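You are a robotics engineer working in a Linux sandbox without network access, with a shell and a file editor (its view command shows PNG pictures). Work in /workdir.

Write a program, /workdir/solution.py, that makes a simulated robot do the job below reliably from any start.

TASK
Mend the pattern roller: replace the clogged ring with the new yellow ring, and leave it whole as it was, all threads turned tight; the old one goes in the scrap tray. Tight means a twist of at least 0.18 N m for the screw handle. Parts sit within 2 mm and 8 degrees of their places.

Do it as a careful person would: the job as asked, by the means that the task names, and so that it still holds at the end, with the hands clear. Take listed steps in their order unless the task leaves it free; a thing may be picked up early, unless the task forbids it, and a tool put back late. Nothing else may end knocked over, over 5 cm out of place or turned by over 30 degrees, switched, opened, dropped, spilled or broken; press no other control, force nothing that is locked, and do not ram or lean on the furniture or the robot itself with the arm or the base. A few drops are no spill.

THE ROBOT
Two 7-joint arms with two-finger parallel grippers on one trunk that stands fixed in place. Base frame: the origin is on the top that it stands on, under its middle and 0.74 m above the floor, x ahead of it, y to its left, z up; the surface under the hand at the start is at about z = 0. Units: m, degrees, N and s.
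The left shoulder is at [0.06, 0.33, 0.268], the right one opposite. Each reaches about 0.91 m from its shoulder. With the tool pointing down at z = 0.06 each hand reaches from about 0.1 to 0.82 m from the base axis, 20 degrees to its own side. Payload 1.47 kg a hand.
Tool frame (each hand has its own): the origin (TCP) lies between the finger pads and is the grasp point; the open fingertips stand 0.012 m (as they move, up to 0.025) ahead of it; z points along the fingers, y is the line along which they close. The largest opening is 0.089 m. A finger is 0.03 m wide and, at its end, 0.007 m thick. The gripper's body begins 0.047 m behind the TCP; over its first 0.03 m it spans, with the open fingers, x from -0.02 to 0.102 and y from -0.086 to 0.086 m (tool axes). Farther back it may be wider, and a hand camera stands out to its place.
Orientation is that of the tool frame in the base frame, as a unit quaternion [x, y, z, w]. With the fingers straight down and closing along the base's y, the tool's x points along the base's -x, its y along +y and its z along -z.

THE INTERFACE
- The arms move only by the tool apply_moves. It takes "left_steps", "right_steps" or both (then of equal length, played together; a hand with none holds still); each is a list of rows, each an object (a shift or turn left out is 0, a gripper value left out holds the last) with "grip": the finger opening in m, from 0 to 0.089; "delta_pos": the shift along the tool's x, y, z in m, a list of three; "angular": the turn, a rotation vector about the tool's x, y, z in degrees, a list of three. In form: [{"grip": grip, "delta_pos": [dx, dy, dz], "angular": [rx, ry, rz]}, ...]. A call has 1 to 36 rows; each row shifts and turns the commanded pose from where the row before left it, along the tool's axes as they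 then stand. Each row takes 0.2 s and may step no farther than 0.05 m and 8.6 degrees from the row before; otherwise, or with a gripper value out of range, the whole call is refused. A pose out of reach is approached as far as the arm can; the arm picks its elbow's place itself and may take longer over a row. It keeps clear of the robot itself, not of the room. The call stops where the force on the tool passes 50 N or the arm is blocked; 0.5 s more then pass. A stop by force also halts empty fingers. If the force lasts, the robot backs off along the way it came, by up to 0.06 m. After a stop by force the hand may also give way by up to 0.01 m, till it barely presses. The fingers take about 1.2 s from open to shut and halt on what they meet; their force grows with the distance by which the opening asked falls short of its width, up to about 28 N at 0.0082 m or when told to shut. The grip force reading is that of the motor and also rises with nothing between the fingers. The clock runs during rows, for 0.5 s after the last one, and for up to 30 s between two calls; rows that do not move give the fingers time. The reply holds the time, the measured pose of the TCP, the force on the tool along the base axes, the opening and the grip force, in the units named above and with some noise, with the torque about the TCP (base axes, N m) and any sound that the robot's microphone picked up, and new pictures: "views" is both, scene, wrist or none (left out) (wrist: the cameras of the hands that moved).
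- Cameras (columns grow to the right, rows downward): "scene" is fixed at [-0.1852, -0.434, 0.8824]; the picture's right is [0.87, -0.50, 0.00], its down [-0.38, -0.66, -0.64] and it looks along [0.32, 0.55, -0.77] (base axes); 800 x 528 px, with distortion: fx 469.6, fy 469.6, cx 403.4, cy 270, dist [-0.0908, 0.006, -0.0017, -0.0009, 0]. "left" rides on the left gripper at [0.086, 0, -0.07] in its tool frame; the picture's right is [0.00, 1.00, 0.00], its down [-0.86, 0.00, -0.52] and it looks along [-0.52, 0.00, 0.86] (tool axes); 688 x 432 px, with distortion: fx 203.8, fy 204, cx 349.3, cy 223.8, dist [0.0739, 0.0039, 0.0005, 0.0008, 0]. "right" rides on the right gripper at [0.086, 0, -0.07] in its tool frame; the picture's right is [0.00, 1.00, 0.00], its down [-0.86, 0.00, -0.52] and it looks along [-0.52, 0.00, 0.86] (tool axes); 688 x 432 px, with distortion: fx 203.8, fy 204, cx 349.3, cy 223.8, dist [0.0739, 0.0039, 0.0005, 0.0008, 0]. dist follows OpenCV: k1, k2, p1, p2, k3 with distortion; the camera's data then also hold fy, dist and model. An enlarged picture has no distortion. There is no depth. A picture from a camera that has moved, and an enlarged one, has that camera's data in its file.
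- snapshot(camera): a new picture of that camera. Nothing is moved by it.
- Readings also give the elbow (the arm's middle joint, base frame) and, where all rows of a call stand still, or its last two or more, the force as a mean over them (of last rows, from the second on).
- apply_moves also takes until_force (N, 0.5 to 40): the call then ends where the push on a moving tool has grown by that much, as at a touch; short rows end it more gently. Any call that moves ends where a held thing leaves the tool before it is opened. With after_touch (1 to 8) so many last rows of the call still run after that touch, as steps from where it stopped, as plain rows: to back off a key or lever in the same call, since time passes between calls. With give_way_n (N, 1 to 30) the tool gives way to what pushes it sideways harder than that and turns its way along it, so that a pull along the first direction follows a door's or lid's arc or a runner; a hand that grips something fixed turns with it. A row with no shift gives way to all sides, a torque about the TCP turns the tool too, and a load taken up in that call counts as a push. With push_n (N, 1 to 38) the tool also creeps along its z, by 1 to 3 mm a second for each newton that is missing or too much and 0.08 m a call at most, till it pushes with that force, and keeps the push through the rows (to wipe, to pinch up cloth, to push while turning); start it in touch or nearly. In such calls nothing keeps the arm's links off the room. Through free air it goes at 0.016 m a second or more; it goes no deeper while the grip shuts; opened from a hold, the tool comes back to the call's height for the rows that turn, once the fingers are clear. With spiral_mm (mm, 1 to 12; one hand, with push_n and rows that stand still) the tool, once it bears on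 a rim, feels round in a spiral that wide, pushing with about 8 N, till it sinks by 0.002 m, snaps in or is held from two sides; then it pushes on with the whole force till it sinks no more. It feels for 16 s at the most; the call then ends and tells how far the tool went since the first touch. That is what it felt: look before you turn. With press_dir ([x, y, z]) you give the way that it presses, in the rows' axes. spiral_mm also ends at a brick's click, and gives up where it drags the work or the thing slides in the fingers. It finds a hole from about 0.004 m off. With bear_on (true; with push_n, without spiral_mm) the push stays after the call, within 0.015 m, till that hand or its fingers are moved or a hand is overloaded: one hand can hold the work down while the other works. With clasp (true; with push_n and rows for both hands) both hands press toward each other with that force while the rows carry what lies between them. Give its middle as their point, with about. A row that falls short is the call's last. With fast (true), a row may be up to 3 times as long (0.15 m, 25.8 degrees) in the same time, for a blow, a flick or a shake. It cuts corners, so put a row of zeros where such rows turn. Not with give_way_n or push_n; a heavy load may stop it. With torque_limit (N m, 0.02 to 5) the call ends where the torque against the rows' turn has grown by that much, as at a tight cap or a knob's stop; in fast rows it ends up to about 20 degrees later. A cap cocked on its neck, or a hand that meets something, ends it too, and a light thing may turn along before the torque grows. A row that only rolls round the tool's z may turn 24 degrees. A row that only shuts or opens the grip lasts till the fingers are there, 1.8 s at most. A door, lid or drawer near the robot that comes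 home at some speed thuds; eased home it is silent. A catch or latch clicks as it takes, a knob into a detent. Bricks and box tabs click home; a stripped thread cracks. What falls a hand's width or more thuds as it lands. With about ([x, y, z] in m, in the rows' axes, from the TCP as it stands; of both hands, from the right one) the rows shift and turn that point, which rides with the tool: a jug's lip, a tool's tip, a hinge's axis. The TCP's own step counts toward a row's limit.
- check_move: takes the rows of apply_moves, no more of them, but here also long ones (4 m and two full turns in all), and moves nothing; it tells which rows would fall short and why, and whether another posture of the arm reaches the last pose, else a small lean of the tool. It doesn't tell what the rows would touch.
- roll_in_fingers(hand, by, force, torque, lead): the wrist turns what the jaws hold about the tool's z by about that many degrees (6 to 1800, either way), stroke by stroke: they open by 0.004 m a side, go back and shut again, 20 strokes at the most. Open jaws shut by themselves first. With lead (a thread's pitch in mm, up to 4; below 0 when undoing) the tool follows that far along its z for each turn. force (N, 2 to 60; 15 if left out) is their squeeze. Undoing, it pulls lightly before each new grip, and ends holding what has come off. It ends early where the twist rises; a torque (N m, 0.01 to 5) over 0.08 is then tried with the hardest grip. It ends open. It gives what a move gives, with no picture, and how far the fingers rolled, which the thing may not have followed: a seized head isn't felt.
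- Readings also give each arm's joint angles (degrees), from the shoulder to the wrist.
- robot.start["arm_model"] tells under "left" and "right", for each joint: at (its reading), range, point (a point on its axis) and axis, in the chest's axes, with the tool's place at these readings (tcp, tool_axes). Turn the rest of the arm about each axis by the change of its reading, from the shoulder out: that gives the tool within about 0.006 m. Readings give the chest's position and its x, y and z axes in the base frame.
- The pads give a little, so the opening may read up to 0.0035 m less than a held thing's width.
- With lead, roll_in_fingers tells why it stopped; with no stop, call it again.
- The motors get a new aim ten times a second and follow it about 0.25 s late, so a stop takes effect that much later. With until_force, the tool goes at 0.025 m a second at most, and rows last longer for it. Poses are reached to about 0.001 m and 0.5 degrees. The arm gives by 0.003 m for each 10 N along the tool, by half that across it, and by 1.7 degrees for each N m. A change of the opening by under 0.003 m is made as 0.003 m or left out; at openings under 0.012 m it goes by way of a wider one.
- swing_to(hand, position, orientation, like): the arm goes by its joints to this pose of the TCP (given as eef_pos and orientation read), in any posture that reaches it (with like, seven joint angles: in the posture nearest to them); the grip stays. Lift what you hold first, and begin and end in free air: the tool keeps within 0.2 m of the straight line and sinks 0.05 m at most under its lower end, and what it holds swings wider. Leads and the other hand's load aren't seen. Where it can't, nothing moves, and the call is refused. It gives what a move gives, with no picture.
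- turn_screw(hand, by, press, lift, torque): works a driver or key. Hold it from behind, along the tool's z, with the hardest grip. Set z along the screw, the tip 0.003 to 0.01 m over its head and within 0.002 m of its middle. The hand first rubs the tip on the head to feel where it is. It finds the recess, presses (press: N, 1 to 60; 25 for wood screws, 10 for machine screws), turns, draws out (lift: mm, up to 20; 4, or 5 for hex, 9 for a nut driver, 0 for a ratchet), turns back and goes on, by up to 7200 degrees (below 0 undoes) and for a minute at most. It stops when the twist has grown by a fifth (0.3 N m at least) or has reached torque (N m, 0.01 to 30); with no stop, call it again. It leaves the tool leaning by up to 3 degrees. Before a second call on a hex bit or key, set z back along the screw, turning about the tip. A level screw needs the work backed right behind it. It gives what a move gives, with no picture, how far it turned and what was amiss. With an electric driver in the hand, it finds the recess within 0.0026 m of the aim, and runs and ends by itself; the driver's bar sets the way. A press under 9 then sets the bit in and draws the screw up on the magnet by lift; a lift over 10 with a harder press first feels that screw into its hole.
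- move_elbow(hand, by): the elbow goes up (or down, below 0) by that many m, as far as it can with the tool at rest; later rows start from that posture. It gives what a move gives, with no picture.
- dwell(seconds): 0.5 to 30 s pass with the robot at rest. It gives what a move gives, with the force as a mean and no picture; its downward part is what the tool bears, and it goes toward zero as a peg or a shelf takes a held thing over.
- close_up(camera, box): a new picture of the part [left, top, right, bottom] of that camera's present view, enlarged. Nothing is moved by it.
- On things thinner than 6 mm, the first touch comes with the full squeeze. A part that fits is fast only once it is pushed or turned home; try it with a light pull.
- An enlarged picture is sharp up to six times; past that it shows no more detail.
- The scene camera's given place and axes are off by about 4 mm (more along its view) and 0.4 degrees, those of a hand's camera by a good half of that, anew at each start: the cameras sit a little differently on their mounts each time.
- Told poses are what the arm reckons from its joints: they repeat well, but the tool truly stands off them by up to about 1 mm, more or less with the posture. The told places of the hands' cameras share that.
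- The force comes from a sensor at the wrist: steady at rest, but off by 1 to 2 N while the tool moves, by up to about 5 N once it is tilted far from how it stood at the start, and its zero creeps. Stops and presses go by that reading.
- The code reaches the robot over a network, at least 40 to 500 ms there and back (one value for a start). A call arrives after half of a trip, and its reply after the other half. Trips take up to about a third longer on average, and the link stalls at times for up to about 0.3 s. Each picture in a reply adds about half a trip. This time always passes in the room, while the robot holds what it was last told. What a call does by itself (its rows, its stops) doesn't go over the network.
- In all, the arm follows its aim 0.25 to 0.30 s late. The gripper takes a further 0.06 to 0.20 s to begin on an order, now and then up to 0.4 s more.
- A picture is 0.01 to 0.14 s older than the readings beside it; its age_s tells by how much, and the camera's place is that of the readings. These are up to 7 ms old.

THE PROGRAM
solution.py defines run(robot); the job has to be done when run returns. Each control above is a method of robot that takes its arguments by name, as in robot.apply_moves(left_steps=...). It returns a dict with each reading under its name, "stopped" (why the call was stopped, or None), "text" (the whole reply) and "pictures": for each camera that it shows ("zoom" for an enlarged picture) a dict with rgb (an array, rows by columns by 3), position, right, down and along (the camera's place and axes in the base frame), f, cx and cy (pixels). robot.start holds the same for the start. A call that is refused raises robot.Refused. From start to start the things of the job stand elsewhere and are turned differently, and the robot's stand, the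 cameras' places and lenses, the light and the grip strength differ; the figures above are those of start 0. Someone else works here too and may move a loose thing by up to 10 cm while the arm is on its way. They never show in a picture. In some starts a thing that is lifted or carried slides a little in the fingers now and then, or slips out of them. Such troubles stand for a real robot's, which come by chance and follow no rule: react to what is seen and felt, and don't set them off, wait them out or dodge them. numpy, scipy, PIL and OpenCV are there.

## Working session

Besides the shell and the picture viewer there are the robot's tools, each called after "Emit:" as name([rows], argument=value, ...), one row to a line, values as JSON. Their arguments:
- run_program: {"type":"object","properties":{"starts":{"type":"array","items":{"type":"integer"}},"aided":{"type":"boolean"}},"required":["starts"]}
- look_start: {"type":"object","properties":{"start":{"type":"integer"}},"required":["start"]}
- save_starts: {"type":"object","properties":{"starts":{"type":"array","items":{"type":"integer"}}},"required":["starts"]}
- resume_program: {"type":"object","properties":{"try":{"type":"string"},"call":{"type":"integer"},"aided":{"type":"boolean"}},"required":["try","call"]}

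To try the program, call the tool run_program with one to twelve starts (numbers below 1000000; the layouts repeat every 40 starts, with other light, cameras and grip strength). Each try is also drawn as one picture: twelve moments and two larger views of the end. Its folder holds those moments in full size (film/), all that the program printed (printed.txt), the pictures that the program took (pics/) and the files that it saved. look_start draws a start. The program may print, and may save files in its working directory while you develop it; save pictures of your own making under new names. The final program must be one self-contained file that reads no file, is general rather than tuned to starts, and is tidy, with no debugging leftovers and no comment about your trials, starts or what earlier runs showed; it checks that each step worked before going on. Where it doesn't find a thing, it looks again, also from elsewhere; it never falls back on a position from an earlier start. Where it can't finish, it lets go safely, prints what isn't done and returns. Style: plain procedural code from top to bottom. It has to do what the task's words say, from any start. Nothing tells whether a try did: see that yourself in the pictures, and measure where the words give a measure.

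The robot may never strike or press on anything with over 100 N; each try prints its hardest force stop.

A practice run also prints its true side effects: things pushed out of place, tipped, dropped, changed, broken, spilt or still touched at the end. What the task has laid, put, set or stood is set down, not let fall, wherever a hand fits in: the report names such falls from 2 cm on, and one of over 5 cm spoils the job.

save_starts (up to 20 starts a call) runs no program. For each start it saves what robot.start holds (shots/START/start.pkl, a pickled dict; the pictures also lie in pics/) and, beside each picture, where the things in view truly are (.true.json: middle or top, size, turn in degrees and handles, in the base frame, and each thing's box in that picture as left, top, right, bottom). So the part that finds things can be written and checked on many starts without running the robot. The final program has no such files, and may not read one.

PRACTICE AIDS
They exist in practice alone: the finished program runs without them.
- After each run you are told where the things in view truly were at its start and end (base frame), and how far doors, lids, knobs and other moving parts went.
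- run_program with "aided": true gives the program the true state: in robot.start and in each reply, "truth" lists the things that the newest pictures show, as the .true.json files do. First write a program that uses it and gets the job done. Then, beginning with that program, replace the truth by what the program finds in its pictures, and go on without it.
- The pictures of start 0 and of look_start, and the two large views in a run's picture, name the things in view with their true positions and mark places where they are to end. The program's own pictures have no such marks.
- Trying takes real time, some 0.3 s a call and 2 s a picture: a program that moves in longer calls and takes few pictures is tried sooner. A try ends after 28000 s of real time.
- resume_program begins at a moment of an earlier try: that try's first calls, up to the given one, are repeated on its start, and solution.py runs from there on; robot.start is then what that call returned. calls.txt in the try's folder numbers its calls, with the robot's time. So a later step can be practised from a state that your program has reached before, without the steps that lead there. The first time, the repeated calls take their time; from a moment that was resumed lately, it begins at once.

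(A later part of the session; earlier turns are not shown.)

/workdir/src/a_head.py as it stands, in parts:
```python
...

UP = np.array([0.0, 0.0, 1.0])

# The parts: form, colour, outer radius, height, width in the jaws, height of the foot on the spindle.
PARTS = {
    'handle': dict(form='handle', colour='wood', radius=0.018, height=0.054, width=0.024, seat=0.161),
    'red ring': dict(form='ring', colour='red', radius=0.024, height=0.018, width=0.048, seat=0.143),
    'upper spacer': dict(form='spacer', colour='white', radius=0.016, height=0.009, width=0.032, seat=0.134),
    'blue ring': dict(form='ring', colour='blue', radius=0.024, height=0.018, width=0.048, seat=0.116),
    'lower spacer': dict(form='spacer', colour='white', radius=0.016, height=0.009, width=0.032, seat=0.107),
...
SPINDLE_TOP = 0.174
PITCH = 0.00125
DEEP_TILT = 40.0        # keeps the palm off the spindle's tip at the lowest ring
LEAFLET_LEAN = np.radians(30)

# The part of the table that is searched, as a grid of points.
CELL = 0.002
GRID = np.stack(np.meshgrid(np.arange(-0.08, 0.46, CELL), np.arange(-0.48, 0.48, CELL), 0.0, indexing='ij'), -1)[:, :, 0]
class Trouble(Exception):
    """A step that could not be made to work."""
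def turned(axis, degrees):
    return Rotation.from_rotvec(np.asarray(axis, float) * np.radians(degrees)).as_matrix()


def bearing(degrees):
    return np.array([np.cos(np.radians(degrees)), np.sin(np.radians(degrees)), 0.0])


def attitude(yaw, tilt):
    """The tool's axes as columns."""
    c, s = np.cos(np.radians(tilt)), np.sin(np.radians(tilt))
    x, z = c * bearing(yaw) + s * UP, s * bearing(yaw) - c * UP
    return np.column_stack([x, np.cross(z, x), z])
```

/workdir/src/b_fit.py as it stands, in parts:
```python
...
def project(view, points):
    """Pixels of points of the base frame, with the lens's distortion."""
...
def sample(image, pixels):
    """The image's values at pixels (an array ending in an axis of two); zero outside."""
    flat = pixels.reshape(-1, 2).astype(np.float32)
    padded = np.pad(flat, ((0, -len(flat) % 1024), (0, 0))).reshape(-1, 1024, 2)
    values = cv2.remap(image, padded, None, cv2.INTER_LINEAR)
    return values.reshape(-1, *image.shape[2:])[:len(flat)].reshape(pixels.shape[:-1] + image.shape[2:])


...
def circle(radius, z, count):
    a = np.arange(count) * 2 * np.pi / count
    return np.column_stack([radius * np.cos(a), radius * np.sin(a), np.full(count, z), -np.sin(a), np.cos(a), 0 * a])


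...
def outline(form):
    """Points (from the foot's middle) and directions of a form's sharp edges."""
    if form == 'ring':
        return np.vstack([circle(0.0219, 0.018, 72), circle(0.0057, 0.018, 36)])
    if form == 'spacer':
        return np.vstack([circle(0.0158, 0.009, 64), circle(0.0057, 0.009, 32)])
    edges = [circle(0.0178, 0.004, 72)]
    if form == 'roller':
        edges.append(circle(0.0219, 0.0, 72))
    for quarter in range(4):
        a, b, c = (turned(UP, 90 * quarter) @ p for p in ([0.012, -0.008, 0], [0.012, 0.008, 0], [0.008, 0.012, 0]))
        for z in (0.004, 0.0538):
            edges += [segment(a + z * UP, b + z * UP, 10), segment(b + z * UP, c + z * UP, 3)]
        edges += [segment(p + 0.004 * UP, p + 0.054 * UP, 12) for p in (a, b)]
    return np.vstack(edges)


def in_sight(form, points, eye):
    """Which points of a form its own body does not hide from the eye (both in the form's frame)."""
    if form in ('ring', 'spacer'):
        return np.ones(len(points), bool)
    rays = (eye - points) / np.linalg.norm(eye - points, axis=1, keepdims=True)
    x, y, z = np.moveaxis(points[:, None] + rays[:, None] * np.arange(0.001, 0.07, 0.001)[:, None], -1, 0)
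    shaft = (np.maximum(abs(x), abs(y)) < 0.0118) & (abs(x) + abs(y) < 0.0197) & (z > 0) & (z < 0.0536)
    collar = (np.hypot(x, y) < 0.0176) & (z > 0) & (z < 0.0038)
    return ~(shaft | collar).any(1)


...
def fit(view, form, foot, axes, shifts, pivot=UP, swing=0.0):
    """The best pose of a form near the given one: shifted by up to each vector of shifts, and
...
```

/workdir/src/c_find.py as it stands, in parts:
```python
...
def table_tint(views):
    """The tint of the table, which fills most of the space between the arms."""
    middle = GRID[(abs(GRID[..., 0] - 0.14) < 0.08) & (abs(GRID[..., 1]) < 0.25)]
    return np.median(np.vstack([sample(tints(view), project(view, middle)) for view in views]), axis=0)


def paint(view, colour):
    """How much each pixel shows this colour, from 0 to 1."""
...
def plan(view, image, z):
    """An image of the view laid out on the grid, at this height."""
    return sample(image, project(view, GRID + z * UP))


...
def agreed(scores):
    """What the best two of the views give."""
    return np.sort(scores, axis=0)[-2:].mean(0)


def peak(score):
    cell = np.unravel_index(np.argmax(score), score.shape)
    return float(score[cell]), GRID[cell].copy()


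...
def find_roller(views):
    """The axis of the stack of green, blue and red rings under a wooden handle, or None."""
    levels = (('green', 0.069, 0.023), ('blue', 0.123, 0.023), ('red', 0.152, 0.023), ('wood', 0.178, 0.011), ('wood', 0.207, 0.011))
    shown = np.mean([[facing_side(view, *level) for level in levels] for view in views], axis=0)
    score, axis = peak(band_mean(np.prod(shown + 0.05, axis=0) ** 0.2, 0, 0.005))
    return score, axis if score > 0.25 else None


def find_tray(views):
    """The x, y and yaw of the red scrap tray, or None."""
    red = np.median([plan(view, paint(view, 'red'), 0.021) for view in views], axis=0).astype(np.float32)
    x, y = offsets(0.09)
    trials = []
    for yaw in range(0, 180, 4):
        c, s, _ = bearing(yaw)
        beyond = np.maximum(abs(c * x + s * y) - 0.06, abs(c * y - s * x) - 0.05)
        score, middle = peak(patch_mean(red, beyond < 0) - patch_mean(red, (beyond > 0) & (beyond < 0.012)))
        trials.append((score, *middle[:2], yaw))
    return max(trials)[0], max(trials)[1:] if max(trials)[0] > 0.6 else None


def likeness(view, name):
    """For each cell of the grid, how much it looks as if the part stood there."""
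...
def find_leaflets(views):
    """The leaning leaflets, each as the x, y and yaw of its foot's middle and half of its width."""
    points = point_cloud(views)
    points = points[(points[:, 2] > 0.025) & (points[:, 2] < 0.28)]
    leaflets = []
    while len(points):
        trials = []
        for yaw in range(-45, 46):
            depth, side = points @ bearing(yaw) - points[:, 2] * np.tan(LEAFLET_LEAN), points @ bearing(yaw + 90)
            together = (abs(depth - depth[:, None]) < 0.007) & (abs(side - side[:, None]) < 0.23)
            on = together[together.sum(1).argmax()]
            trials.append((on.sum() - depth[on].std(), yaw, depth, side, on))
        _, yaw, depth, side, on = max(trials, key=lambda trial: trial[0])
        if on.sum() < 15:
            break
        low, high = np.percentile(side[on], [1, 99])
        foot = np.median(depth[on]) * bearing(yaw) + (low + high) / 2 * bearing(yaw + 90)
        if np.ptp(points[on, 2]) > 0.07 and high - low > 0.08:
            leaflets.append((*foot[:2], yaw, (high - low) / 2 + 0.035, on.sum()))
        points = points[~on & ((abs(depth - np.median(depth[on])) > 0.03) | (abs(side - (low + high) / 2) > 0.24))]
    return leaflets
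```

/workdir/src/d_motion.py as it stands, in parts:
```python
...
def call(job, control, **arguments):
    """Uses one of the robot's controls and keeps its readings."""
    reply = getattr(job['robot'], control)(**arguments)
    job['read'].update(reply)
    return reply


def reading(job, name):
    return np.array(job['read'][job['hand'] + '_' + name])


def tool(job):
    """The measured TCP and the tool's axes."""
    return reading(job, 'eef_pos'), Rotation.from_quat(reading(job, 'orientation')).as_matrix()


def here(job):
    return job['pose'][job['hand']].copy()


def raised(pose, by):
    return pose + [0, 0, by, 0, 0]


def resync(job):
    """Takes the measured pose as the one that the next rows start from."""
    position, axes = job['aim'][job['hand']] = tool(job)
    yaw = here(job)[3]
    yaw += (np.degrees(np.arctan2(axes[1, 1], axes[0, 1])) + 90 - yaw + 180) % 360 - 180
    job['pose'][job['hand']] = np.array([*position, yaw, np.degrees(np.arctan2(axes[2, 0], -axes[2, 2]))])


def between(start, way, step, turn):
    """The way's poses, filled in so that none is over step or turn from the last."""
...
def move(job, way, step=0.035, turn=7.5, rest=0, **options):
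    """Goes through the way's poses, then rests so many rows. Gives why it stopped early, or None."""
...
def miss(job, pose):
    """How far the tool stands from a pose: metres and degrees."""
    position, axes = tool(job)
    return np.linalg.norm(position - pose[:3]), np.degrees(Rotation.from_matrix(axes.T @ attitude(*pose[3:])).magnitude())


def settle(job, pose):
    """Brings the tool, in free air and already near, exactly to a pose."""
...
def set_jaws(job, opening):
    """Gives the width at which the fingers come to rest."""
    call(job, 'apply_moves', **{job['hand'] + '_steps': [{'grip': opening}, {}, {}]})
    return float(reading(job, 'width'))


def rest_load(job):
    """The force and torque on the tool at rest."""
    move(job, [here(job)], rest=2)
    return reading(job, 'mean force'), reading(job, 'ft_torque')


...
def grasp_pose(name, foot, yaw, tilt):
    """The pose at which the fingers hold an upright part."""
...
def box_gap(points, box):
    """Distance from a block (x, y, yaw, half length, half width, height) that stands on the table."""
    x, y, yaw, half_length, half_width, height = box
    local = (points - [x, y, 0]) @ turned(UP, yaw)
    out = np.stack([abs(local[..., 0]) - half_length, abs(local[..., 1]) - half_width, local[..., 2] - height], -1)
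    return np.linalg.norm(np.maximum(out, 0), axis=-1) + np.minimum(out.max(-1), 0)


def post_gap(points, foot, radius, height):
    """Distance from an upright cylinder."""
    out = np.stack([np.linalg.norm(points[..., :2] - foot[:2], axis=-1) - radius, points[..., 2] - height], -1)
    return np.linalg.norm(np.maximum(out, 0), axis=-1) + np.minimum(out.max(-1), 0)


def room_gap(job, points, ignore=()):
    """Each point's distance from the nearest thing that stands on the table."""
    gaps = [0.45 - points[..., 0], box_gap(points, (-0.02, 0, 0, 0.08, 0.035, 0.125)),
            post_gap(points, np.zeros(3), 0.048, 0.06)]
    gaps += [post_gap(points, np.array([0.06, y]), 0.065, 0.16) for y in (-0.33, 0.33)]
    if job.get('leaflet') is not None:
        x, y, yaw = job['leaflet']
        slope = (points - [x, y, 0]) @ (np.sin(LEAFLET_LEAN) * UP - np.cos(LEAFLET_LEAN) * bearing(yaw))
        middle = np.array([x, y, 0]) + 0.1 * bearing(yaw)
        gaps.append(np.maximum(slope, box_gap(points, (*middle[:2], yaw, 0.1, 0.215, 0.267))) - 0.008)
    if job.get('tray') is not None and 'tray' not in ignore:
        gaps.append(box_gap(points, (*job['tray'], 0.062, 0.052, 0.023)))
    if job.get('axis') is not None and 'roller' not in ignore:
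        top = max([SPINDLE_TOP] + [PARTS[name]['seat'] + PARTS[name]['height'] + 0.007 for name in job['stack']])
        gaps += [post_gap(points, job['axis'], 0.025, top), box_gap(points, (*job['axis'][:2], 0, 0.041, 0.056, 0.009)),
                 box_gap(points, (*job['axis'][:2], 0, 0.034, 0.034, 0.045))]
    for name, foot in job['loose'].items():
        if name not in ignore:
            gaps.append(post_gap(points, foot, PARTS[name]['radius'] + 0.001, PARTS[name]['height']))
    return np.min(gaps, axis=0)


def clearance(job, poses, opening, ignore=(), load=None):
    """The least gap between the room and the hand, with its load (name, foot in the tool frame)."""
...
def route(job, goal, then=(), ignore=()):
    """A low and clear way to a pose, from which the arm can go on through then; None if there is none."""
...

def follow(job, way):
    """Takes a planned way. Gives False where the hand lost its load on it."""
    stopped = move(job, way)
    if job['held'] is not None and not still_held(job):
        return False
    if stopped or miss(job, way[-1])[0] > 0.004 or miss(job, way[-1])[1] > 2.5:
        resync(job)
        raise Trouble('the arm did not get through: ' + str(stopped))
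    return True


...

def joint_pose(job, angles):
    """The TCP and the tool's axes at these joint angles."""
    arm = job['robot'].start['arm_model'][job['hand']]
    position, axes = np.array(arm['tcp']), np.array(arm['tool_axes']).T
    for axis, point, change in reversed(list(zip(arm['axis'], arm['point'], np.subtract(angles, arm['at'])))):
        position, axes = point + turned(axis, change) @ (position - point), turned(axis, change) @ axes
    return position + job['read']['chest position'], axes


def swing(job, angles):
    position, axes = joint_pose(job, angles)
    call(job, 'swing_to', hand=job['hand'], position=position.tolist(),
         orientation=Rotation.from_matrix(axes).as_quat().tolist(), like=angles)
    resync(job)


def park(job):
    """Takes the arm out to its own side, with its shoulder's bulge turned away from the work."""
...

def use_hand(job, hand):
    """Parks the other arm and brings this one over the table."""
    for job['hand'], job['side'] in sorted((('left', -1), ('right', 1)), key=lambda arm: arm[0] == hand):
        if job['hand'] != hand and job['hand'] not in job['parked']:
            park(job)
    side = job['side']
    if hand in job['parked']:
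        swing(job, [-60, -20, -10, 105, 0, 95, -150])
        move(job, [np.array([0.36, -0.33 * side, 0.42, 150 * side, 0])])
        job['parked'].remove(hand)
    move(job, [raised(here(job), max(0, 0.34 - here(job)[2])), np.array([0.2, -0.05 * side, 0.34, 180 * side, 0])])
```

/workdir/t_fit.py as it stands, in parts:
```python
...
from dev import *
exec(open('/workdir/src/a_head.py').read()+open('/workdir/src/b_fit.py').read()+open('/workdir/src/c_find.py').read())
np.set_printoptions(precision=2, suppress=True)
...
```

View /workdir/v/a.png

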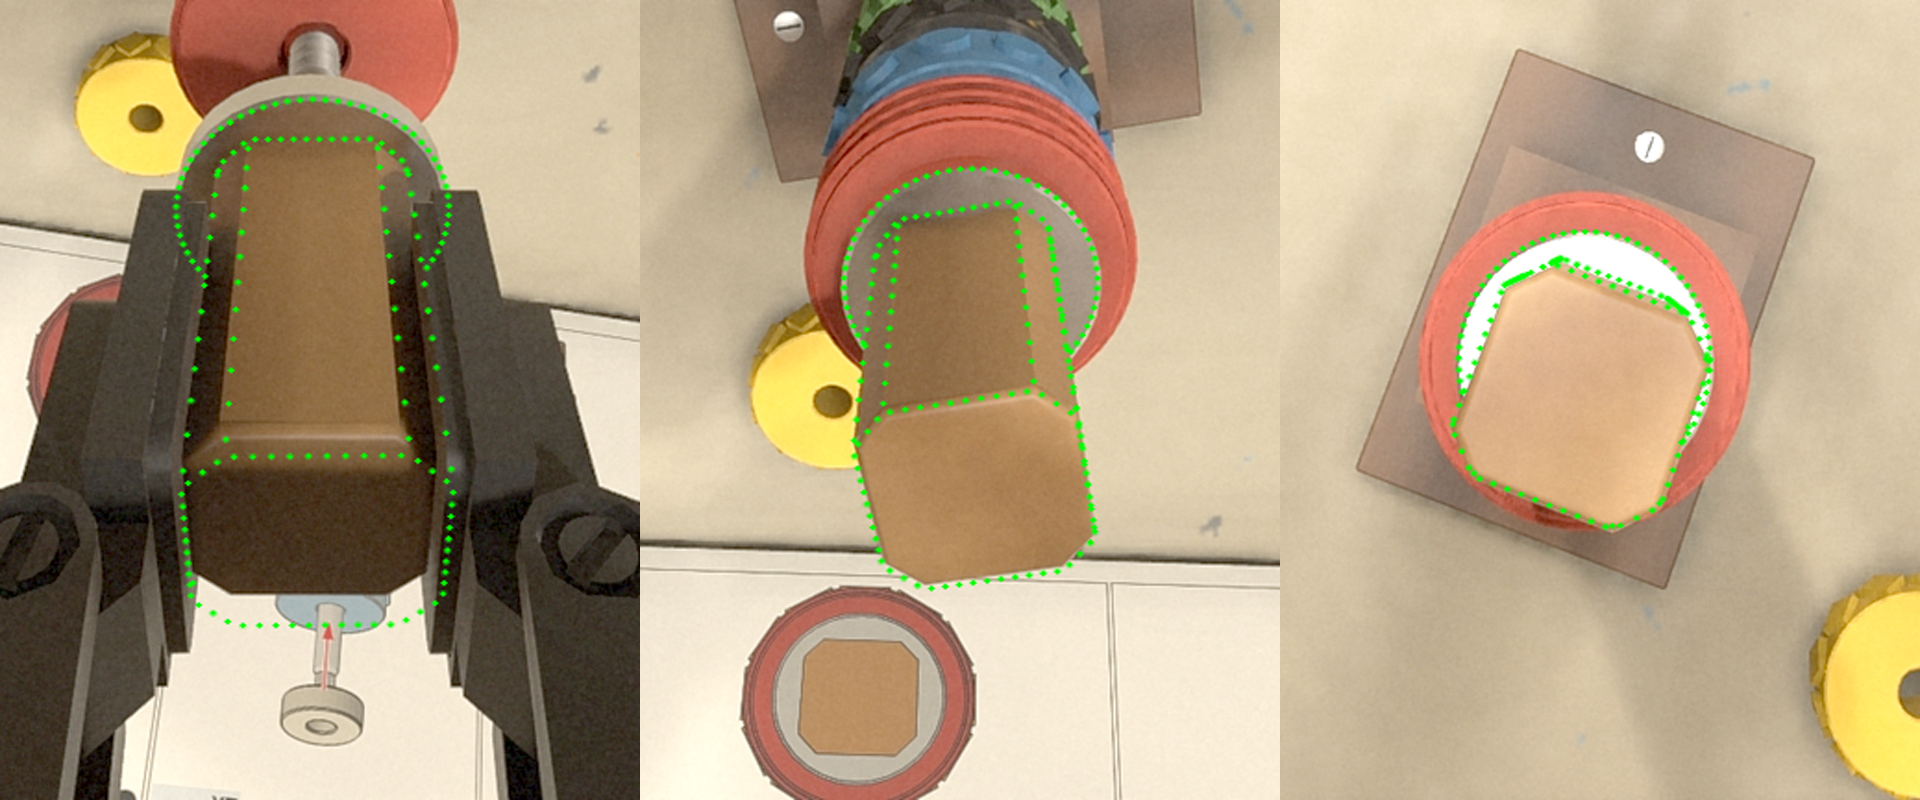

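```bash
cd /workdir && python - <<'E'
p='src/b_fit.py'; s=open(p).read()
s=s.replace("circle(0.0219, 0.018, 72), circle(0.0057, 0.018, 36)","circle(0.0225, 0.018, 72), circle(0.0055, 0.018, 36)")
s=s.replace("circle(0.0158, 0.009, 64), circle(0.0057, 0.009, 32)","circle(0.0159, 0.009, 64), circle(0.0055, 0.009, 32)")
s=s.replace("edges.append(circle(0.0219, 0.0, 72))","edges.append(circle(0.024, -0.0015, 72))")
s=s.replace("for z in (0.004, 0.0538):","for z in (0.004, 0.0532):").replace("p + 0.054 * UP, 12)","p + 0.053 * UP, 12)").replace("(z < 0.0536)","(z < 0.053)")
open(p,'w').write(s)

p='src/c_find.py'; s=open(p).read()
s=s.replace("return score, axis if score > 0.25 else None","return axis if score > 0.35 else None")
s=s.replace("return max(trials)[0], max(trials)[1:] if max(trials)[0] > 0.6 else None","return max(trials)[1:] if max(trials)[0] > 0.6 else None")
s=s.replace("leaflets.append((*foot[:2], yaw, (high - low) / 2 + 0.035, on.sum()))","leaflets.append((*foot[:2], yaw, (high - low) / 2 + np.clip(0.41 - (high - low), 0.02, 0.06)))")
open(p,'w').write(s)

p='src/d_motion.py'; s=open(p).read()
a=s.index("    gaps = [0.45 - points"); b=s.index("    if job.get('tray')")
s=s[:a]+'''    gaps = [0.48 - points[..., 0], box_gap(points, (-0.02, 0, 0, 0.08, 0.035, 0.125)),
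            post_gap(points, np.zeros(3), 0.048, 0.06)]
    gaps += [post_gap(points, np.array([0.06, y]), 0.065, 0.16) for y in (-0.33, 0.33)]
    for x, y, yaw, half_width in job['leaflets']:
        slope = (points - [x, y, 0]) @ (np.sin(LEAFLET_LEAN) * UP - np.cos(LEAFLET_LEAN) * bearing(yaw))
        middle = np.array([x, y, 0]) + 0.1 * bearing(yaw)
        gaps.append(np.maximum(slope, box_gap(points, (*middle[:2], yaw, 0.1, half_width, 0.267))) - 0.006)
'''+s[b:]
s=s.replace("job.get('tray')","job['tray']").replace("job.get('axis')","job['axis']")
a=s.index("def follow("); b=s.index("def joint_pose")
s=s[:a]+'''def check_hold(job):
    """Raises Trouble if the part that should be in the fingers is gone."""
    if job['held'] is None:
        return
    name = job['held'][0]
    if float(reading(job, 'width')) < 0.6 * min(PARTS[name]['width'], PARTS[name]['height']):
        job['held'] = None
        raise Trouble('the ' + name + ' slipped out of the fingers')


def follow(job, way):
    """Takes a planned way, and checks that the hand got to its end."""
    stopped = move(job, way)
    check_hold(job)
    distance, angle = miss(job, way[-1])
    if stopped or distance > 0.004 or angle > 2.5:
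        resync(job)
        raise Trouble('the arm did not get through (' + str(stopped) + ')')


'''+s[b:]
a=s.index("def use_hand")
s=s[:a]+'''def use_hand(job, hand):
    """Parks both arms, then brings this one over the table, always in the same posture."""
    for job['hand'], job['side'] in sorted(SIDES.items(), key=lambda arm: arm[0] == hand):
        if job['hand'] not in job['parked']:
            park(job)
    swing(job, [-60, -20, -10, 105, 0, 95, -150])
    job['parked'].remove(hand)
    side = job['side']
    follow(job, [np.array([0.36, -0.33 * side, 0.42, 150 * side, 0]), np.array([0.3, -0.1 * side, 0.38, 180 * side, 0])])
'''
open(p,'w').write(s)
p='src/a_head.py'; s=open(p).read()
s=s.replace("UP = np.array([0.0, 0.0, 1.0])\n","UP = np.array([0.0, 0.0, 1.0])\nSIDES = {'left': -1, 'right': 1}\n")
open(p,'w').write(s)
E
cat > src/e_job.py <<'E'

# ---------------------------------------------------------------- looking

def corrected(job, picture):
    """A hand camera's picture, with the camera at its measured place."""
    view = dict(picture, table=job['tint'].get(job['hand']))
    view['position'] = picture['position'] + tool(job)[1] @ job['mount'][job['hand']]
    return view


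def glance(job):
    move(job, [here(job)], rest=1)
    return corrected(job, job['robot'].snapshot(camera=job['hand'])['pictures'][job['hand']])


def close_look(job, point, half):
    """An enlarged picture of what lies within half of a point."""
    move(job, [here(job)], rest=1)
    position, axes = tool(job)
    lens, (start_position, start_axes) = job['robot'].start['pictures'][job['hand']], job['first'][job['hand']]
    then = start_position + start_axes @ axes.T @ (point - position)
    (u, v), (rows, columns) = project(lens, then), lens['rgb'].shape[:2]
    high = np.clip(half * lens['f'] / ((then - lens['position']) @ lens['along']), rows / 12, rows / 2)
    wide = high * columns / rows
    u, v = np.clip(u, wide, columns - wide), np.clip(v, high, rows - high)
    box = [int(round(edge)) for edge in (u - wide, v - high, u + wide, v + high)]
    return corrected(job, job['robot'].close_up(camera=job['hand'], box=box)['pictures']['zoom'])


def overviews(job):
    """Pictures of the table from above: first from a row of places, then also from a second row."""
    views = []
    for x, tilt, sides in ((0.165, 0, (-0.12, -0.04, 0.04, 0.12)), (0.235, 20, (0.21, 0.08, -0.05, -0.18))):
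        for y in sides:
            way = route(job, np.array([x, y * job['side'], 0.33, 180 * job['side'], tilt]))
            if way is not None:
                follow(job, way)
                views.append(glance(job))
        if len(views) > 1:
            job['tint'][job['hand']] = table_tint(views)
            for view in views:
                view['table'] = job['tint'][job['hand']]
            yield views


def find_parts(job, views, names):
    """Enters where these parts stand; one that is not seen is left out."""
    before = {name: job['loose'].pop(name, None) for name in names}
    allowed = (room_gap(job, GRID + 0.012 * UP, ['tray']) > 0) & (abs(GRID[..., 1]) < 0.4)
    in_tray = box_gap(GRID, (*job['tray'], 0.06, 0.05, 0.02))
    scores = {name: agreed([likeness(view, name) for view in views]) * allowed for name in names}
    if 'red ring' in names:
        scores['red ring'] *= in_tray > 0.012
    for stayed in (True, False):
        for name in names:
            if name in job['loose'] or (stayed and before[name] is None):
                continue
            near = np.linalg.norm((GRID - before[name])[..., :2], axis=-1) < 0.015 if stayed else True
            score, foot = peak(scores[name] * near)
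            if score > 0.5:
                job['loose'][name] = foot + 0.004 * UP * (box_gap(foot, (*job['tray'], 0.06, 0.05, 0.02)) < 0)
                for other in scores.values():
                    other *= np.linalg.norm(GRID - foot, axis=-1) > 0.028
            if not stayed or score > 0.5: dbg(job, 'find', name, round(score, 2), foot[:2], name=name)  #DBG


def survey(job):
    """Finds the roller, the tray, the yellow ring, the leaflets and the bare table."""
    for views in overviews(job):
        job['leaflets'], job['axis'], job['tray'] = find_leaflets(views), find_roller(views), find_tray(views)
        bare = agreed([plan(view, paint(view, 'table'), 0.0) for view in views]) > 0.6
        job['bare'] = ndimage.distance_transform_edt(~ndimage.binary_opening(~bare, iterations=2)) * CELL
        if job['axis'] is not None and job['tray'] is not None:
            find_parts(job, views, ['yellow ring'])
            if job['loose']:
                return
    raise Trouble('the roller, the yellow ring and the tray were not all found')


def off_spindle(job):
    """The parts that should lie about."""
    return [name for name in PARTS if name not in job['stack'] and (job['held'] is None or name != job['held'][0])]


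def look_over(job):
    """Finds the tray and the loose parts anew. Gives the pictures."""
    views = []
    for views in overviews(job):
        tray = find_tray(views)
        job['tray'] = tray or job['tray']
        find_parts(job, views, off_spindle(job))
        if tray and len(job['loose']) == len(off_spindle(job)):
            break
    return views


def calibrate(job):
    """Looks at the handle from several sides, which gives its axis and yaw and the camera's true place."""
    foot, yaw, reach, swing_by = job['axis'] + PARTS['handle']['seat'] * UP, 0.0, 0.016, 45
    equations, values, yaws = [], [], []
    for view_yaw, ahead, aside in ((165, 0, 0), (130, -0.07, 0.045), (85, 0.025, 0), (40, -0.07, -0.045), (-10, 0, 0)):
        view_yaw *= job['side']
        place = foot + ahead * bearing(view_yaw) + aside * bearing(view_yaw + 90 * job['side'])
        way = route(job, np.array([*place[:2], 0.255, view_yaw, 0]))
        if way is None:
            dbg(job, 'cal unreachable', view_yaw)  #DBG
            continue
        follow(job, way)
        view = close_look(job, foot + 0.025 * UP, 0.05)
        _, seen, axes = fit(view, 'roller', foot, turned(UP, yaw), np.eye(3)[:2] * reach, UP, swing_by)
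        score, seen, axes = fit(view, 'roller', seen, axes, np.eye(3) * [0.006, 0.006, 0.009], UP, 6)
        log(job, 'cal', round(score, 2), seen * 1000)  #DBG
        if score < CLEAR:
            continue
        foot, yaw = np.array([*seen[:2], foot[2]]), np.degrees(np.arctan2(axes[1, 0], axes[0, 0]))
        reach, swing_by = 0.012, 6
        ray = seen + 0.02 * UP - view['position']
        across = np.eye(3) - 0.85 * np.outer(ray, ray) / (ray @ ray)
        equations.append(across @ np.column_stack([np.eye(3)[:, :2], -tool(job)[1]]))
        values.append(across @ (seen - foot[2] * UP))
        yaws.append(yaw)
    if len(yaws) < 3:
        raise Trouble('the handle could not be made out')
    solution = np.linalg.lstsq(np.vstack(equations), np.hstack(values), rcond=None)[0]
    dbg(job, 'calibrated', solution * 1000, 'res', abs(np.vstack(equations) @ solution - np.hstack(values)).max() * 1000, np.ptp(yaws))  #DBG
    job['axis'] = np.array([*solution[:2], 0])
    job['mount'][job['hand']] = job['mount'][job['hand']] + solution[2:]
    job['yaw']['handle'] = float(np.median(yaws))


def measure(job, name, foot, reach):
    """The foot and yaw of an upright part that should stand within reach of foot, or None."""
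    part = PARTS[name]
    view = close_look(job, foot + part['height'] * 0.6 * UP, part['height'] / 2 + 0.022 + reach)
    score, foot, axes = fit(view, part['form'], foot, np.eye(3), np.eye(3)[:2] * reach, UP, 45 * (name == 'handle'))
    log(job, 'measure', name, round(score, 2), foot * 1000, name=name)  #DBG
    if score < CLEAR:
        return None
    return foot, np.degrees(np.arctan2(axes[1, 0], axes[0, 0]))


def on_spindle(job, name):
    """Whether the part is seen at its place on the spindle, from just above it."""
    found = measure(job, name, seat_of(job, name), 0.003)
    if found is not None and name != 'handle':
        job['axis'][:2] += (found[0] - job['axis'])[:2] / 3
    return found is not None


def measure_load(job):
    """Enters where the held part now sits in the fingers; gives how far it leans, in degrees."""
    name, offset = job['held']
    part, (position, axes) = PARTS[name], tool(job)
    foot, upright = position + axes @ offset, turned(UP, here(job)[3])
    squeezed = upright * [1, min(1, float(reading(job, 'width')) / part['width']), 1]
    view = close_look(job, foot + part['height'] * 0.7 * UP, 0.042)
    shifts = [0.012 * upright[:, 0], 0.0015 * upright[:, 1], 0.012 * UP]
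    score, seen, part_axes = fit(view, part['form'], foot, squeezed, shifts, upright[:, 1], 18)
    lean = np.degrees(np.arcsin(part_axes[:, 2] @ upright[:, 0]))
    slide = (seen - foot) @ upright * [1, 0, 1]
    log(job, 'load', name, round(score, 2), slide * 1000, round(lean, 1), 'nominal', foot * 1000, name=name)  #DBG
    if score < CLEAR:
        return 90.0
    if np.linalg.norm(slide) > 0.002:
        dbg(job, 'SLID', name, round(score, 2), slide * 1000, round(lean, 1), 'nominal', foot * 1000, name=name)  #DBG
        job['held'] = name, offset + axes.T @ upright @ slide
    return abs(lean)


# ---------------------------------------------------------------- handling the parts

def seat_of(job, name):
    """Where a part's foot comes to rest on the spindle; the handle's before it is screwed down."""
    return job['axis'] + (PARTS[name]['seat'] + THREAD_LENGTH * (name == 'handle')) * UP


def opening_for(name):
    return PARTS[name]['width'] + 0.016


def close_on(job, name, foot):
    """Shuts the fingers on the part at foot."""
    width = set_jaws(job, 0.0)
    if not -0.0065 < width - PARTS[name]['width'] < 0.0025:
        set_jaws(job, max(opening_for(name), min(width + 0.008, 0.088)))
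        raise Trouble('the fingers did not close on the ' + name)
    position, axes = tool(job)
    job['held'], job['tilt'] = (name, axes.T @ (foot - position)), here(job)[4]


def let_go(job, rise):
    """Opens the fingers and lifts them off the part."""
    name, job['held'] = job['held'][0], None
    set_jaws(job, opening_for(name))
    move(job, [raised(here(job), rise)], step=0.02)


def touch_down(job, low, force):
    """Goes down to this pose or to a touch; gives how far above the pose the hand then is."""
    if move(job, [low], step=0.005, rest=1, until_force=force):
        check_hold(job)
    return here(job)[2] - low[2]


def load_pose(job, foot, yaw):
    """The pose that brings the held part's foot to this place."""
    tilt = job['tilt']
    return np.array([*(foot - attitude(yaw, tilt) @ job['held'][1]), yaw, tilt])


def yaws_near(job, yaw, every=15):
    """The yaws within the wrist's range, nearest first."""
    yaws = [y for y in yaw + np.arange(-360, 361, every) if -60 <= y * job['side'] <= 225]
    return sorted(yaws, key=lambda y: abs(y - yaw))


def go_to_spindle(job, pose_at, yaws, hover):
    """Goes to hover over the spindle, at the first yaw at which the hand can go down to pose_at(yaw)."""
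    for yaw in yaws:
        low = pose_at(yaw)
        top = raised(low, hover - low[2])
        if clearance(job, between(top, [low], 0.02, 1), 0.064, ['roller']) > 0.008:
            way = route(job, top, [low])
            if way is not None:
                follow(job, way)
                return
    raise Trouble('the hand cannot get to the spindle')


def pull_off(job, name):
    """Draws the top ring or spacer off the spindle."""
    tilt = DEEP_TILT if PARTS[name]['seat'] < 0.1 else 0.0
    set_jaws(job, opening_for(name))
    yaws = yaws_near(job, (110 if tilt else 150) * job['side'])
    go_to_spindle(job, lambda yaw: grasp_pose(name, seat_of(job, name), yaw, tilt), yaws, HOVER)
    if not on_spindle(job, name):
        raise Trouble('the ' + name + ' is not seen on the spindle')
    low = grasp_pose(name, seat_of(job, name), here(job)[3], tilt)
    settle(job, raised(low, HOVER - low[2]))
    if touch_down(job, low, 8) > 0.002:
        raise Trouble('the fingers did not get round the ' + name)
    close_on(job, name, seat_of(job, name))
    job['stack'].remove(name)
    move(job, [raised(low, SPINDLE_TOP + 0.02 - PARTS[name]['seat'])], step=0.008, until_force=12)
    check_hold(job)


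def free_spots(job):
    """Places of bare table within the working arm's reach, the roomy and near ones first."""
    spots, bare = GRID[::6, ::6].reshape(-1, 3), job['bare'][::6, ::6].ravel()
    reach = np.linalg.norm(spots[:, :2] - [0.06, -0.33 * SIDES[job['worker']]], axis=1)
    room = np.minimum(room_gap(job, spots + 0.005 * UP), bare)
    if 'yellow ring' in job['loose']:
        room = np.minimum(room, np.linalg.norm(spots - job['loose']['yellow ring'], axis=1) - 0.045)
    cost = np.linalg.norm(spots - job['axis'], axis=1) - 12 * np.minimum(room, 0.06)
    good = (room > 0.036) & (reach > 0.235) & (reach < 0.56) & (spots[:, 0] > 0.12) & (abs(spots[:, 1]) < 0.38)
    return [spots[i] for i in np.argsort(cost) if good[i]]


def set_down(job, foot):
    """Lowers the held part onto what lies at the height of foot, and lets go."""
    name = job['held'][0]
    measure_load(job)
    low = load_pose(job, foot, here(job)[3])
    move(job, [raised(low, 0.03)], step=0.02)
    check_hold(job)
    above = touch_down(job, raised(low, -0.012), 3) - 0.012
    log(job, 'set down', name, round(above * 1000, 1), name=name)  #DBG
    if above > 0.008:
        raise Trouble('something is in the way of the ' + name)
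    job['loose'][name], job['yaw'][name] = foot, here(job)[3]
    let_go(job, 0.06)


def set_aside(job):
    """Stands the held part on a free spot of the table."""
    name, tried = job['held'][0], []
    for spot in free_spots(job):
        if any(np.linalg.norm(spot - other) < 0.04 for other in tried):
            continue
        for yaw in yaws_near(job, 150 * job['side'], 30):
            low = load_pose(job, spot, yaw)
            if clearance(job, [low, raised(low, 0.06)], opening_for(name)) < 0.012:
                continue
            way = route(job, raised(low, 0.07), [low])
            if way is None:
                tried.append(spot)
                break
            follow(job, way)
            set_down(job, spot)
            return
    raise Trouble('there is no free spot for the ' + name)


def scrap(job):
    """Sets the held ring down in the tray."""
    x, y, tray_yaw = job['tray']
    for shift in (0, 0.012, 0.02):
        spot = np.array([x, y, 0.004]) + shift * bearing(45 * job['side'])
        for yaw in yaws_near(job, 165 * job['side']):
            low = load_pose(job, spot, yaw)
            if clearance(job, [low, raised(low, 0.06)], 0.064, ['tray']) < 0.008:
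                continue
            way = route(job, raised(low, 0.07), [low])
            if way is None:
                continue
            follow(job, way)
            view = glance(job)
            floor = GRID[box_gap(GRID, (*job['tray'], 0.052, 0.042, 1)) < 0]
            log(job, 'tray shows table', sample(paint(view, 'table'), project(view, floor + 0.012 * UP)).mean())  #DBG
            if sample(paint(view, 'table'), project(view, floor + 0.012 * UP)).mean() > 0.04:
                raise Trouble('the tray is no longer where it was')
            set_down(job, spot)
            return
    raise Trouble('the tray is out of reach')


def table_grasps(job, name, tilt):
    """The grasps of a loose part that keep clear of the room, the roomy ones first."""
    grasps, foot = [], job['loose'][name]
    ignore = [name] + ['tray'] * bool(foot[2])
    for yaw in yaws_near(job, job['yaw'].get(name, 135 * job['side']), 90 if name == 'handle' else 15):
        low = grasp_pose(name, foot, yaw, tilt)
        gap = clearance(job, [raised(low, z) for z in (0, 0.025, 0.05, 0.1)], opening_for(name), ignore)
        if gap > 0.002:
            grasps.append((-min(gap, 0.012), len(grasps), low))
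    return [low for _, _, low in sorted(grasps)]


def pick_up(job, name):
    """Takes a loose part from the table; gives False if this hand cannot get at it."""
    set_jaws(job, opening_for(name))
    for tilt in (DEEP_TILT, 0.0) if name == 'clogged ring' else (0.0,):
        for low in table_grasps(job, name, tilt):
            way = route(job, raised(low, 0.06), [low])
            if way is None:
                continue
            follow(job, way)
            found = measure(job, name, job['loose'][name], 0.012)
            if found is None:
                raise Trouble('the ' + name + ' is no longer where it was')
            foot, yaw = found
            yaw = low[3] + (yaw - low[3] + 45) % 90 - 45 if name == 'handle' else low[3]
            low = grasp_pose(name, foot, yaw, tilt)
            settle(job, raised(low, 0.045))
            if touch_down(job, low, 5) > 0.002:
                raise Trouble('the fingers did not get round the ' + name)
            close_on(job, name, foot)
            del job['loose'][name]
            move(job, [raised(low, 0.04)], step=0.015)
            check_hold(job)
            return True
    return False


def hand_over(job, name):
    """The other hand moves a part that the working hand cannot get at to a free spot."""
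    use_hand(job, 'left' if job['worker'] == 'right' else 'right')
    if not pick_up(job, name):
        raise Trouble('neither hand can get at the ' + name)
    set_aside(job)
    use_hand(job, job['worker'])


def thread_on(job):
    """Lowers the held part onto the spindle and lets go of it there."""
    name = job['held'][0]
    yaws = [job['sweep'][1]] if name == 'handle' else yaws_near(job, 150 * job['side'])
    above_tip = job['axis'] + (SPINDLE_TOP + 0.016) * UP
    lowest = SPINDLE_TOP - PALM + 0.004
    go_to_spindle(job, lambda yaw: load_pose(job, above_tip - 0.05 * UP * (name != 'handle'), yaw), yaws,
                  load_pose(job, above_tip, 0)[2])
    if measure_load(job) > 7:
        set_aside(job)
        raise Trouble('the ' + name + ' sat askew in the fingers')
    yaw = here(job)[3]
    for ahead, aside in ((0, 0), (0.0025, 0), (-0.0025, 0), (0, 0.0025), (0, -0.0025), (0.005, 0), (-0.005, 0)):
        shift = ahead * bearing(yaw) + aside * bearing(yaw + 90)
        settle(job, load_pose(job, above_tip - 0.01 * UP + shift, yaw))
        seated = load_pose(job, seat_of(job, name) + shift, yaw)
        low = raised(seated, max(-0.004, lowest - seated[2]))
        touch_down(job, low, 4)
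        log(job, 'threaded', name, round((here(job)[2] - seated[2]) * 1000, 1), rest_load(job)[0], name=name)  #DBG
        if here(job)[2] < max(seated[2], low[2]) + 0.003:
            job['stack'].append(name)
            if name != 'handle':
                let_go(job, HOVER - here(job)[2])
                if not on_spindle(job, name):
                    job['stack'].remove(name)
                    raise Trouble('the ' + name + ' is not seen on the spindle')
            return
        dbg(job, 'MISSED', name, round((here(job)[2] - seated[2]) * 1000, 1), name=name)  #DBG
        move(job, [load_pose(job, above_tip - 0.01 * UP + shift, yaw)], step=0.008)
        check_hold(job)
    set_aside(job)
    raise Trouble('the ' + name + ' did not go onto the spindle')


# ---------------------------------------------------------------- the screw handle

def roll(job, by, turn=22.0, **options):
    """Turns the hand about the spindle, counter-clockwise from above, following the thread."""
    return move(job, [here(job) + [0, 0, PITCH * by / 360, by, 0]], turn=turn, **options)


def new_grip(job, by):
    """Lets go of the handle, turns the hand by a multiple of a quarter turn, and grips again."""
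    set_jaws(job, opening_for('handle'))
    move(job, [here(job) + [0, 0, 0, by, 0]], turn=22, rest=1)
    if abs(set_jaws(job, 0.0) - PARTS['handle']['width']) > 0.003:
        raise Trouble('the fingers did not close on the flats of the handle')


def go_to_handle(job, foot):
    """Grips the handle on the spindle, at the start of the widest sweep that the wrist can make there."""
    set_jaws(job, opening_for('handle'))
    for span in (180, 90):
        middle = job['yaw']['handle'] + span / 2
        for yaw in yaws_near(job, middle + 90 * round((90 * job['side'] - middle) / 90), 90):
            low, end = (grasp_pose('handle', foot, yaw + sign * span / 2, 0) for sign in (-1, 1))
            if clearance(job, between(low, [end], 1, 10), 0.04, ['roller']) < 0.008:
                continue
            way = route(job, raised(low, 0.05), [low, end, raised(end, 0.04)])
            if way is None:
                continue
            follow(job, way)
            settle(job, raised(low, 0.045))
            if touch_down(job, low, 6) > 0.002:
                raise Trouble('the fingers did not get round the handle')
            job['sweep'] = low[3], end[3]
            close_on(job, 'handle', foot)
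            return
    raise Trouble('the hand cannot turn the handle')


def unscrew(job):
    """Turns the handle till it is free, and lifts it off."""
    go_to_handle(job, job['axis'] + PARTS['handle']['seat'] * UP)
    span, bottom = job['sweep'][1] - job['sweep'][0], here(job)[2]
    roll(job, 10, turn=2)
    roll(job, span - 10)
    for _ in range(round(7 * 360 / span)):
        new_grip(job, -span)
        rise = min(PITCH * span / 360, bottom + THREAD_LENGTH - here(job)[2])
        move(job, [here(job) + [0, 0, rise, span, 0]], turn=22)
    set_jaws(job, opening_for('handle'))
    empty = rest_load(job)[0][2]
    close_on(job, 'handle', seat_of(job, 'handle'))
    job['stack'].remove('handle')
    move(job, [raised(here(job), 0.022)], step=0.004, until_force=8)
    check_hold(job)
    dbg(job, 'handle weighs', empty - rest_load(job)[0][2], job['sweep'], name='handle')  #DBG


def screw_tight(job):
    low_end, high_end = job['sweep']
    span = high_end - low_end
    for stroke in range(round(9 * 360 / span)):
        if stroke:
            new_grip(job, span)
        stopped = roll(job, -span, turn=22 if (stroke + 1) * span < 4.6 * 360 else 3.0, torque_limit=0.1)
        dbg(job, 'in', stroke, bool(stopped), here(job)[2:4], *rest_load(job), reading(job, 'width'), name='handle')  #DBG
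        if stopped:
            break
    if here(job)[3] < low_end + 45:
        new_grip(job, 90)
    for _ in range(40):
        roll(job, -2.0)
        force, torque = rest_load(job)
        dbg(job, '  tighten', here(job)[3], force, torque, reading(job, 'width'), name='handle')  #DBG
        if abs(torque[2]) > 0.3:
            break
    let_go(job, 0.07)


# ---------------------------------------------------------------- the job

def place_of(job, name):
    if job['held'] is not None and job['held'][0] == name:
        return 'hand'
    if name in job['stack']:
        return 'spindle'
    if name not in job['loose']:
        return None
    return 'tray' if job['loose'][name][2] else 'table'


def recover(job, name):
    """After a step went wrong: gets the hand clear and finds out where everything is."""
    if job['held'] is None and float(reading(job, 'width')) < 0.01:
        call(job, 'dwell', seconds=1.5)
    move(job, [raised(here(job), 0.05)], step=0.01, until_force=12)
    if job['hand'] != job['worker'] and job['held'] is None:
        use_hand(job, job['worker'])
    look_over(job)
    if place_of(job, name) is None:
        set_jaws(job, opening_for(name))
        hover = np.array([*job['axis'][:2], HOVER + 0.04 * (name == 'handle'), 0, 0])
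        go_to_spindle(job, lambda yaw: hover + [0, 0, 0, yaw, 0], yaws_near(job, 150 * job['side']), hover[2])
        if not on_spindle(job, name):
            raise Trouble('the ' + name + ' is not to be seen')
        job['stack'].append(name)


def bring(job, name, goal):
    """Takes a part from wherever it is to the table, the tray or the spindle, looking again after each mishap."""
    mishaps, settled = 0, True
    while place_of(job, name) != goal or not settled:
        try:
            place = place_of(job, name)
            if not settled:
                recover(job, name)
                settled = True
            elif place == 'hand':
                {'table': set_aside, 'tray': scrap, 'spindle': thread_on}[goal](job)
            elif place == 'spindle':
                unscrew(job) if name == 'handle' else pull_off(job, name)
            elif place is None:
                raise Trouble('the ' + name + ' has to be looked for')
            elif not pick_up(job, name):
                hand_over(job, name)
        except Trouble as trouble:
            print('Looking again:', trouble)
            dbg(job, '   at', job['read']['clock'], here(job), job['read']['stopped'], name=name)  #DBG
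            mishaps, settled = mishaps + 1, False
            if mishaps > 3:
                raise


def run(robot):
    job = dict(robot=robot, read=dict(robot.start), aim={}, pose={}, first={}, mount={}, tint={}, parked=set(),
               held=None, axis=None, tray=None, leaflets=[], loose={}, yaw={},
               stack=[name for name in PARTS if name != 'yellow ring'])
    for job['hand'], job['side'] in SIDES.items():
        job['pose'][job['hand']] = np.array([0, 0, 0, 180.0 * job['side'], 0])
        job['mount'][job['hand']] = np.zeros(3)
        job['first'][job['hand']] = tool(job)
        resync(job)
    use_hand(job, 'right')
    survey(job)
    job['worker'] = 'right' if job['axis'][1] > 0 else 'left'
    if job['worker'] != job['hand']:
        use_hand(job, job['worker'])
        look_over(job)
    calibrate(job)
    stack = ['handle', 'red ring', 'upper spacer', 'blue ring', 'lower spacer']
    for name in stack:
        bring(job, name, 'table')
    bring(job, 'clogged ring', 'tray')
    for name in ['yellow ring'] + stack[::-1]:
        bring(job, name, 'spindle')
    screw_tight(job)
    look_over(job)
E
python - <<'E'
p='/workdir/src/a_head.py'; s=open(p).read()
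s=s.replace("PITCH = 0.00125\n","PITCH = 0.00125\nTHREAD_LENGTH = 0.007   # how far above its seat the loose handle rests\nPALM = 0.047            # from the TCP back to the gripper's body\nHOVER = 0.222           # a height of the TCP at which the fingers clear the bare spindle\nCLEAR = 0.3             # the share of a form's edges that a picture must show\n")
open(p,'w').write(s)
E
cat > src/z_dbg.py <<'E'

np.set_printoptions(precision=3, suppress=True, linewidth=200)
TRUTH = {}
def note(reply):
    for t in reply.get('truth') or []:
        if 'centre' in t:
            key = t['name']
            if key == 'spacer':
                TRUTH.setdefault('spacers', {})[round(reply.get('clock', 0) or 0, 3), tuple(t['centre'])] = t
            TRUTH[key] = t
    if reply.get('truth'):
        TRUTH['now'] = reply['truth']
def text_of(job, args, name):
    out = ' '.join(str(round(a, 3)) if isinstance(a, (float, np.floating)) else str(a) for a in args)
    if name and 'now' in TRUTH:
        key = 'spacer' if 'spacer' in name else 'screw handle' if name == 'handle' else name
        out += ' | ' + ' '.join(f"{t['centre']} y{t['yaw']} t{t['tilt']}" for t in TRUTH['now'] if t['name'] == key and not (key == 'spacer' and abs(t['centre'][2] - 0.084) < 0.002))
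    return out
def log(job, *args, name=None):
    with open('log.txt', 'a') as f:
        f.write(f"{job['read']['clock']:.0f}s #{job['robot'].count} " + text_of(job, args, name) + '\n')
def dbg(job, *args, name=None):
    log(job, *args, name=name)
    if args[0] not in QUIET:
        print(text_of(job, args, name))
QUIET = ('in', '  tighten', 'find', 'calibrated', 'handle weighs')
class Spy:
    def __init__(self, robot):
        self.robot, self.start, self.Refused, self.count = robot, robot.start, robot.Refused, 0
    def __getattr__(self, control):
        def go(**kw):
            reply = getattr(self.robot, control)(**kw)
            self.count += 1
            note(reply)
            return reply
        return go
real_run = run
def run(robot):
    real_run(Spy(robot))
E
cat > build.sh <<'E'
#!/bin/sh
cd /workdir
if [ "$1" = final ]; then cat src/a_head.py src/b_fit.py src/c_find.py src/d_motion.py src/e_job.py | grep -v '#DBG' > solution.py
else cat src/a_head.py src/b_fit.py src/c_find.py src/d_motion.py src/e_job.py src/z_dbg.py > solution.py; fi
python -m py_compile solution.py && wc -l solution.py
E
chmod +x build.sh; ./build.sh
```

```text
1165 solution.py
```

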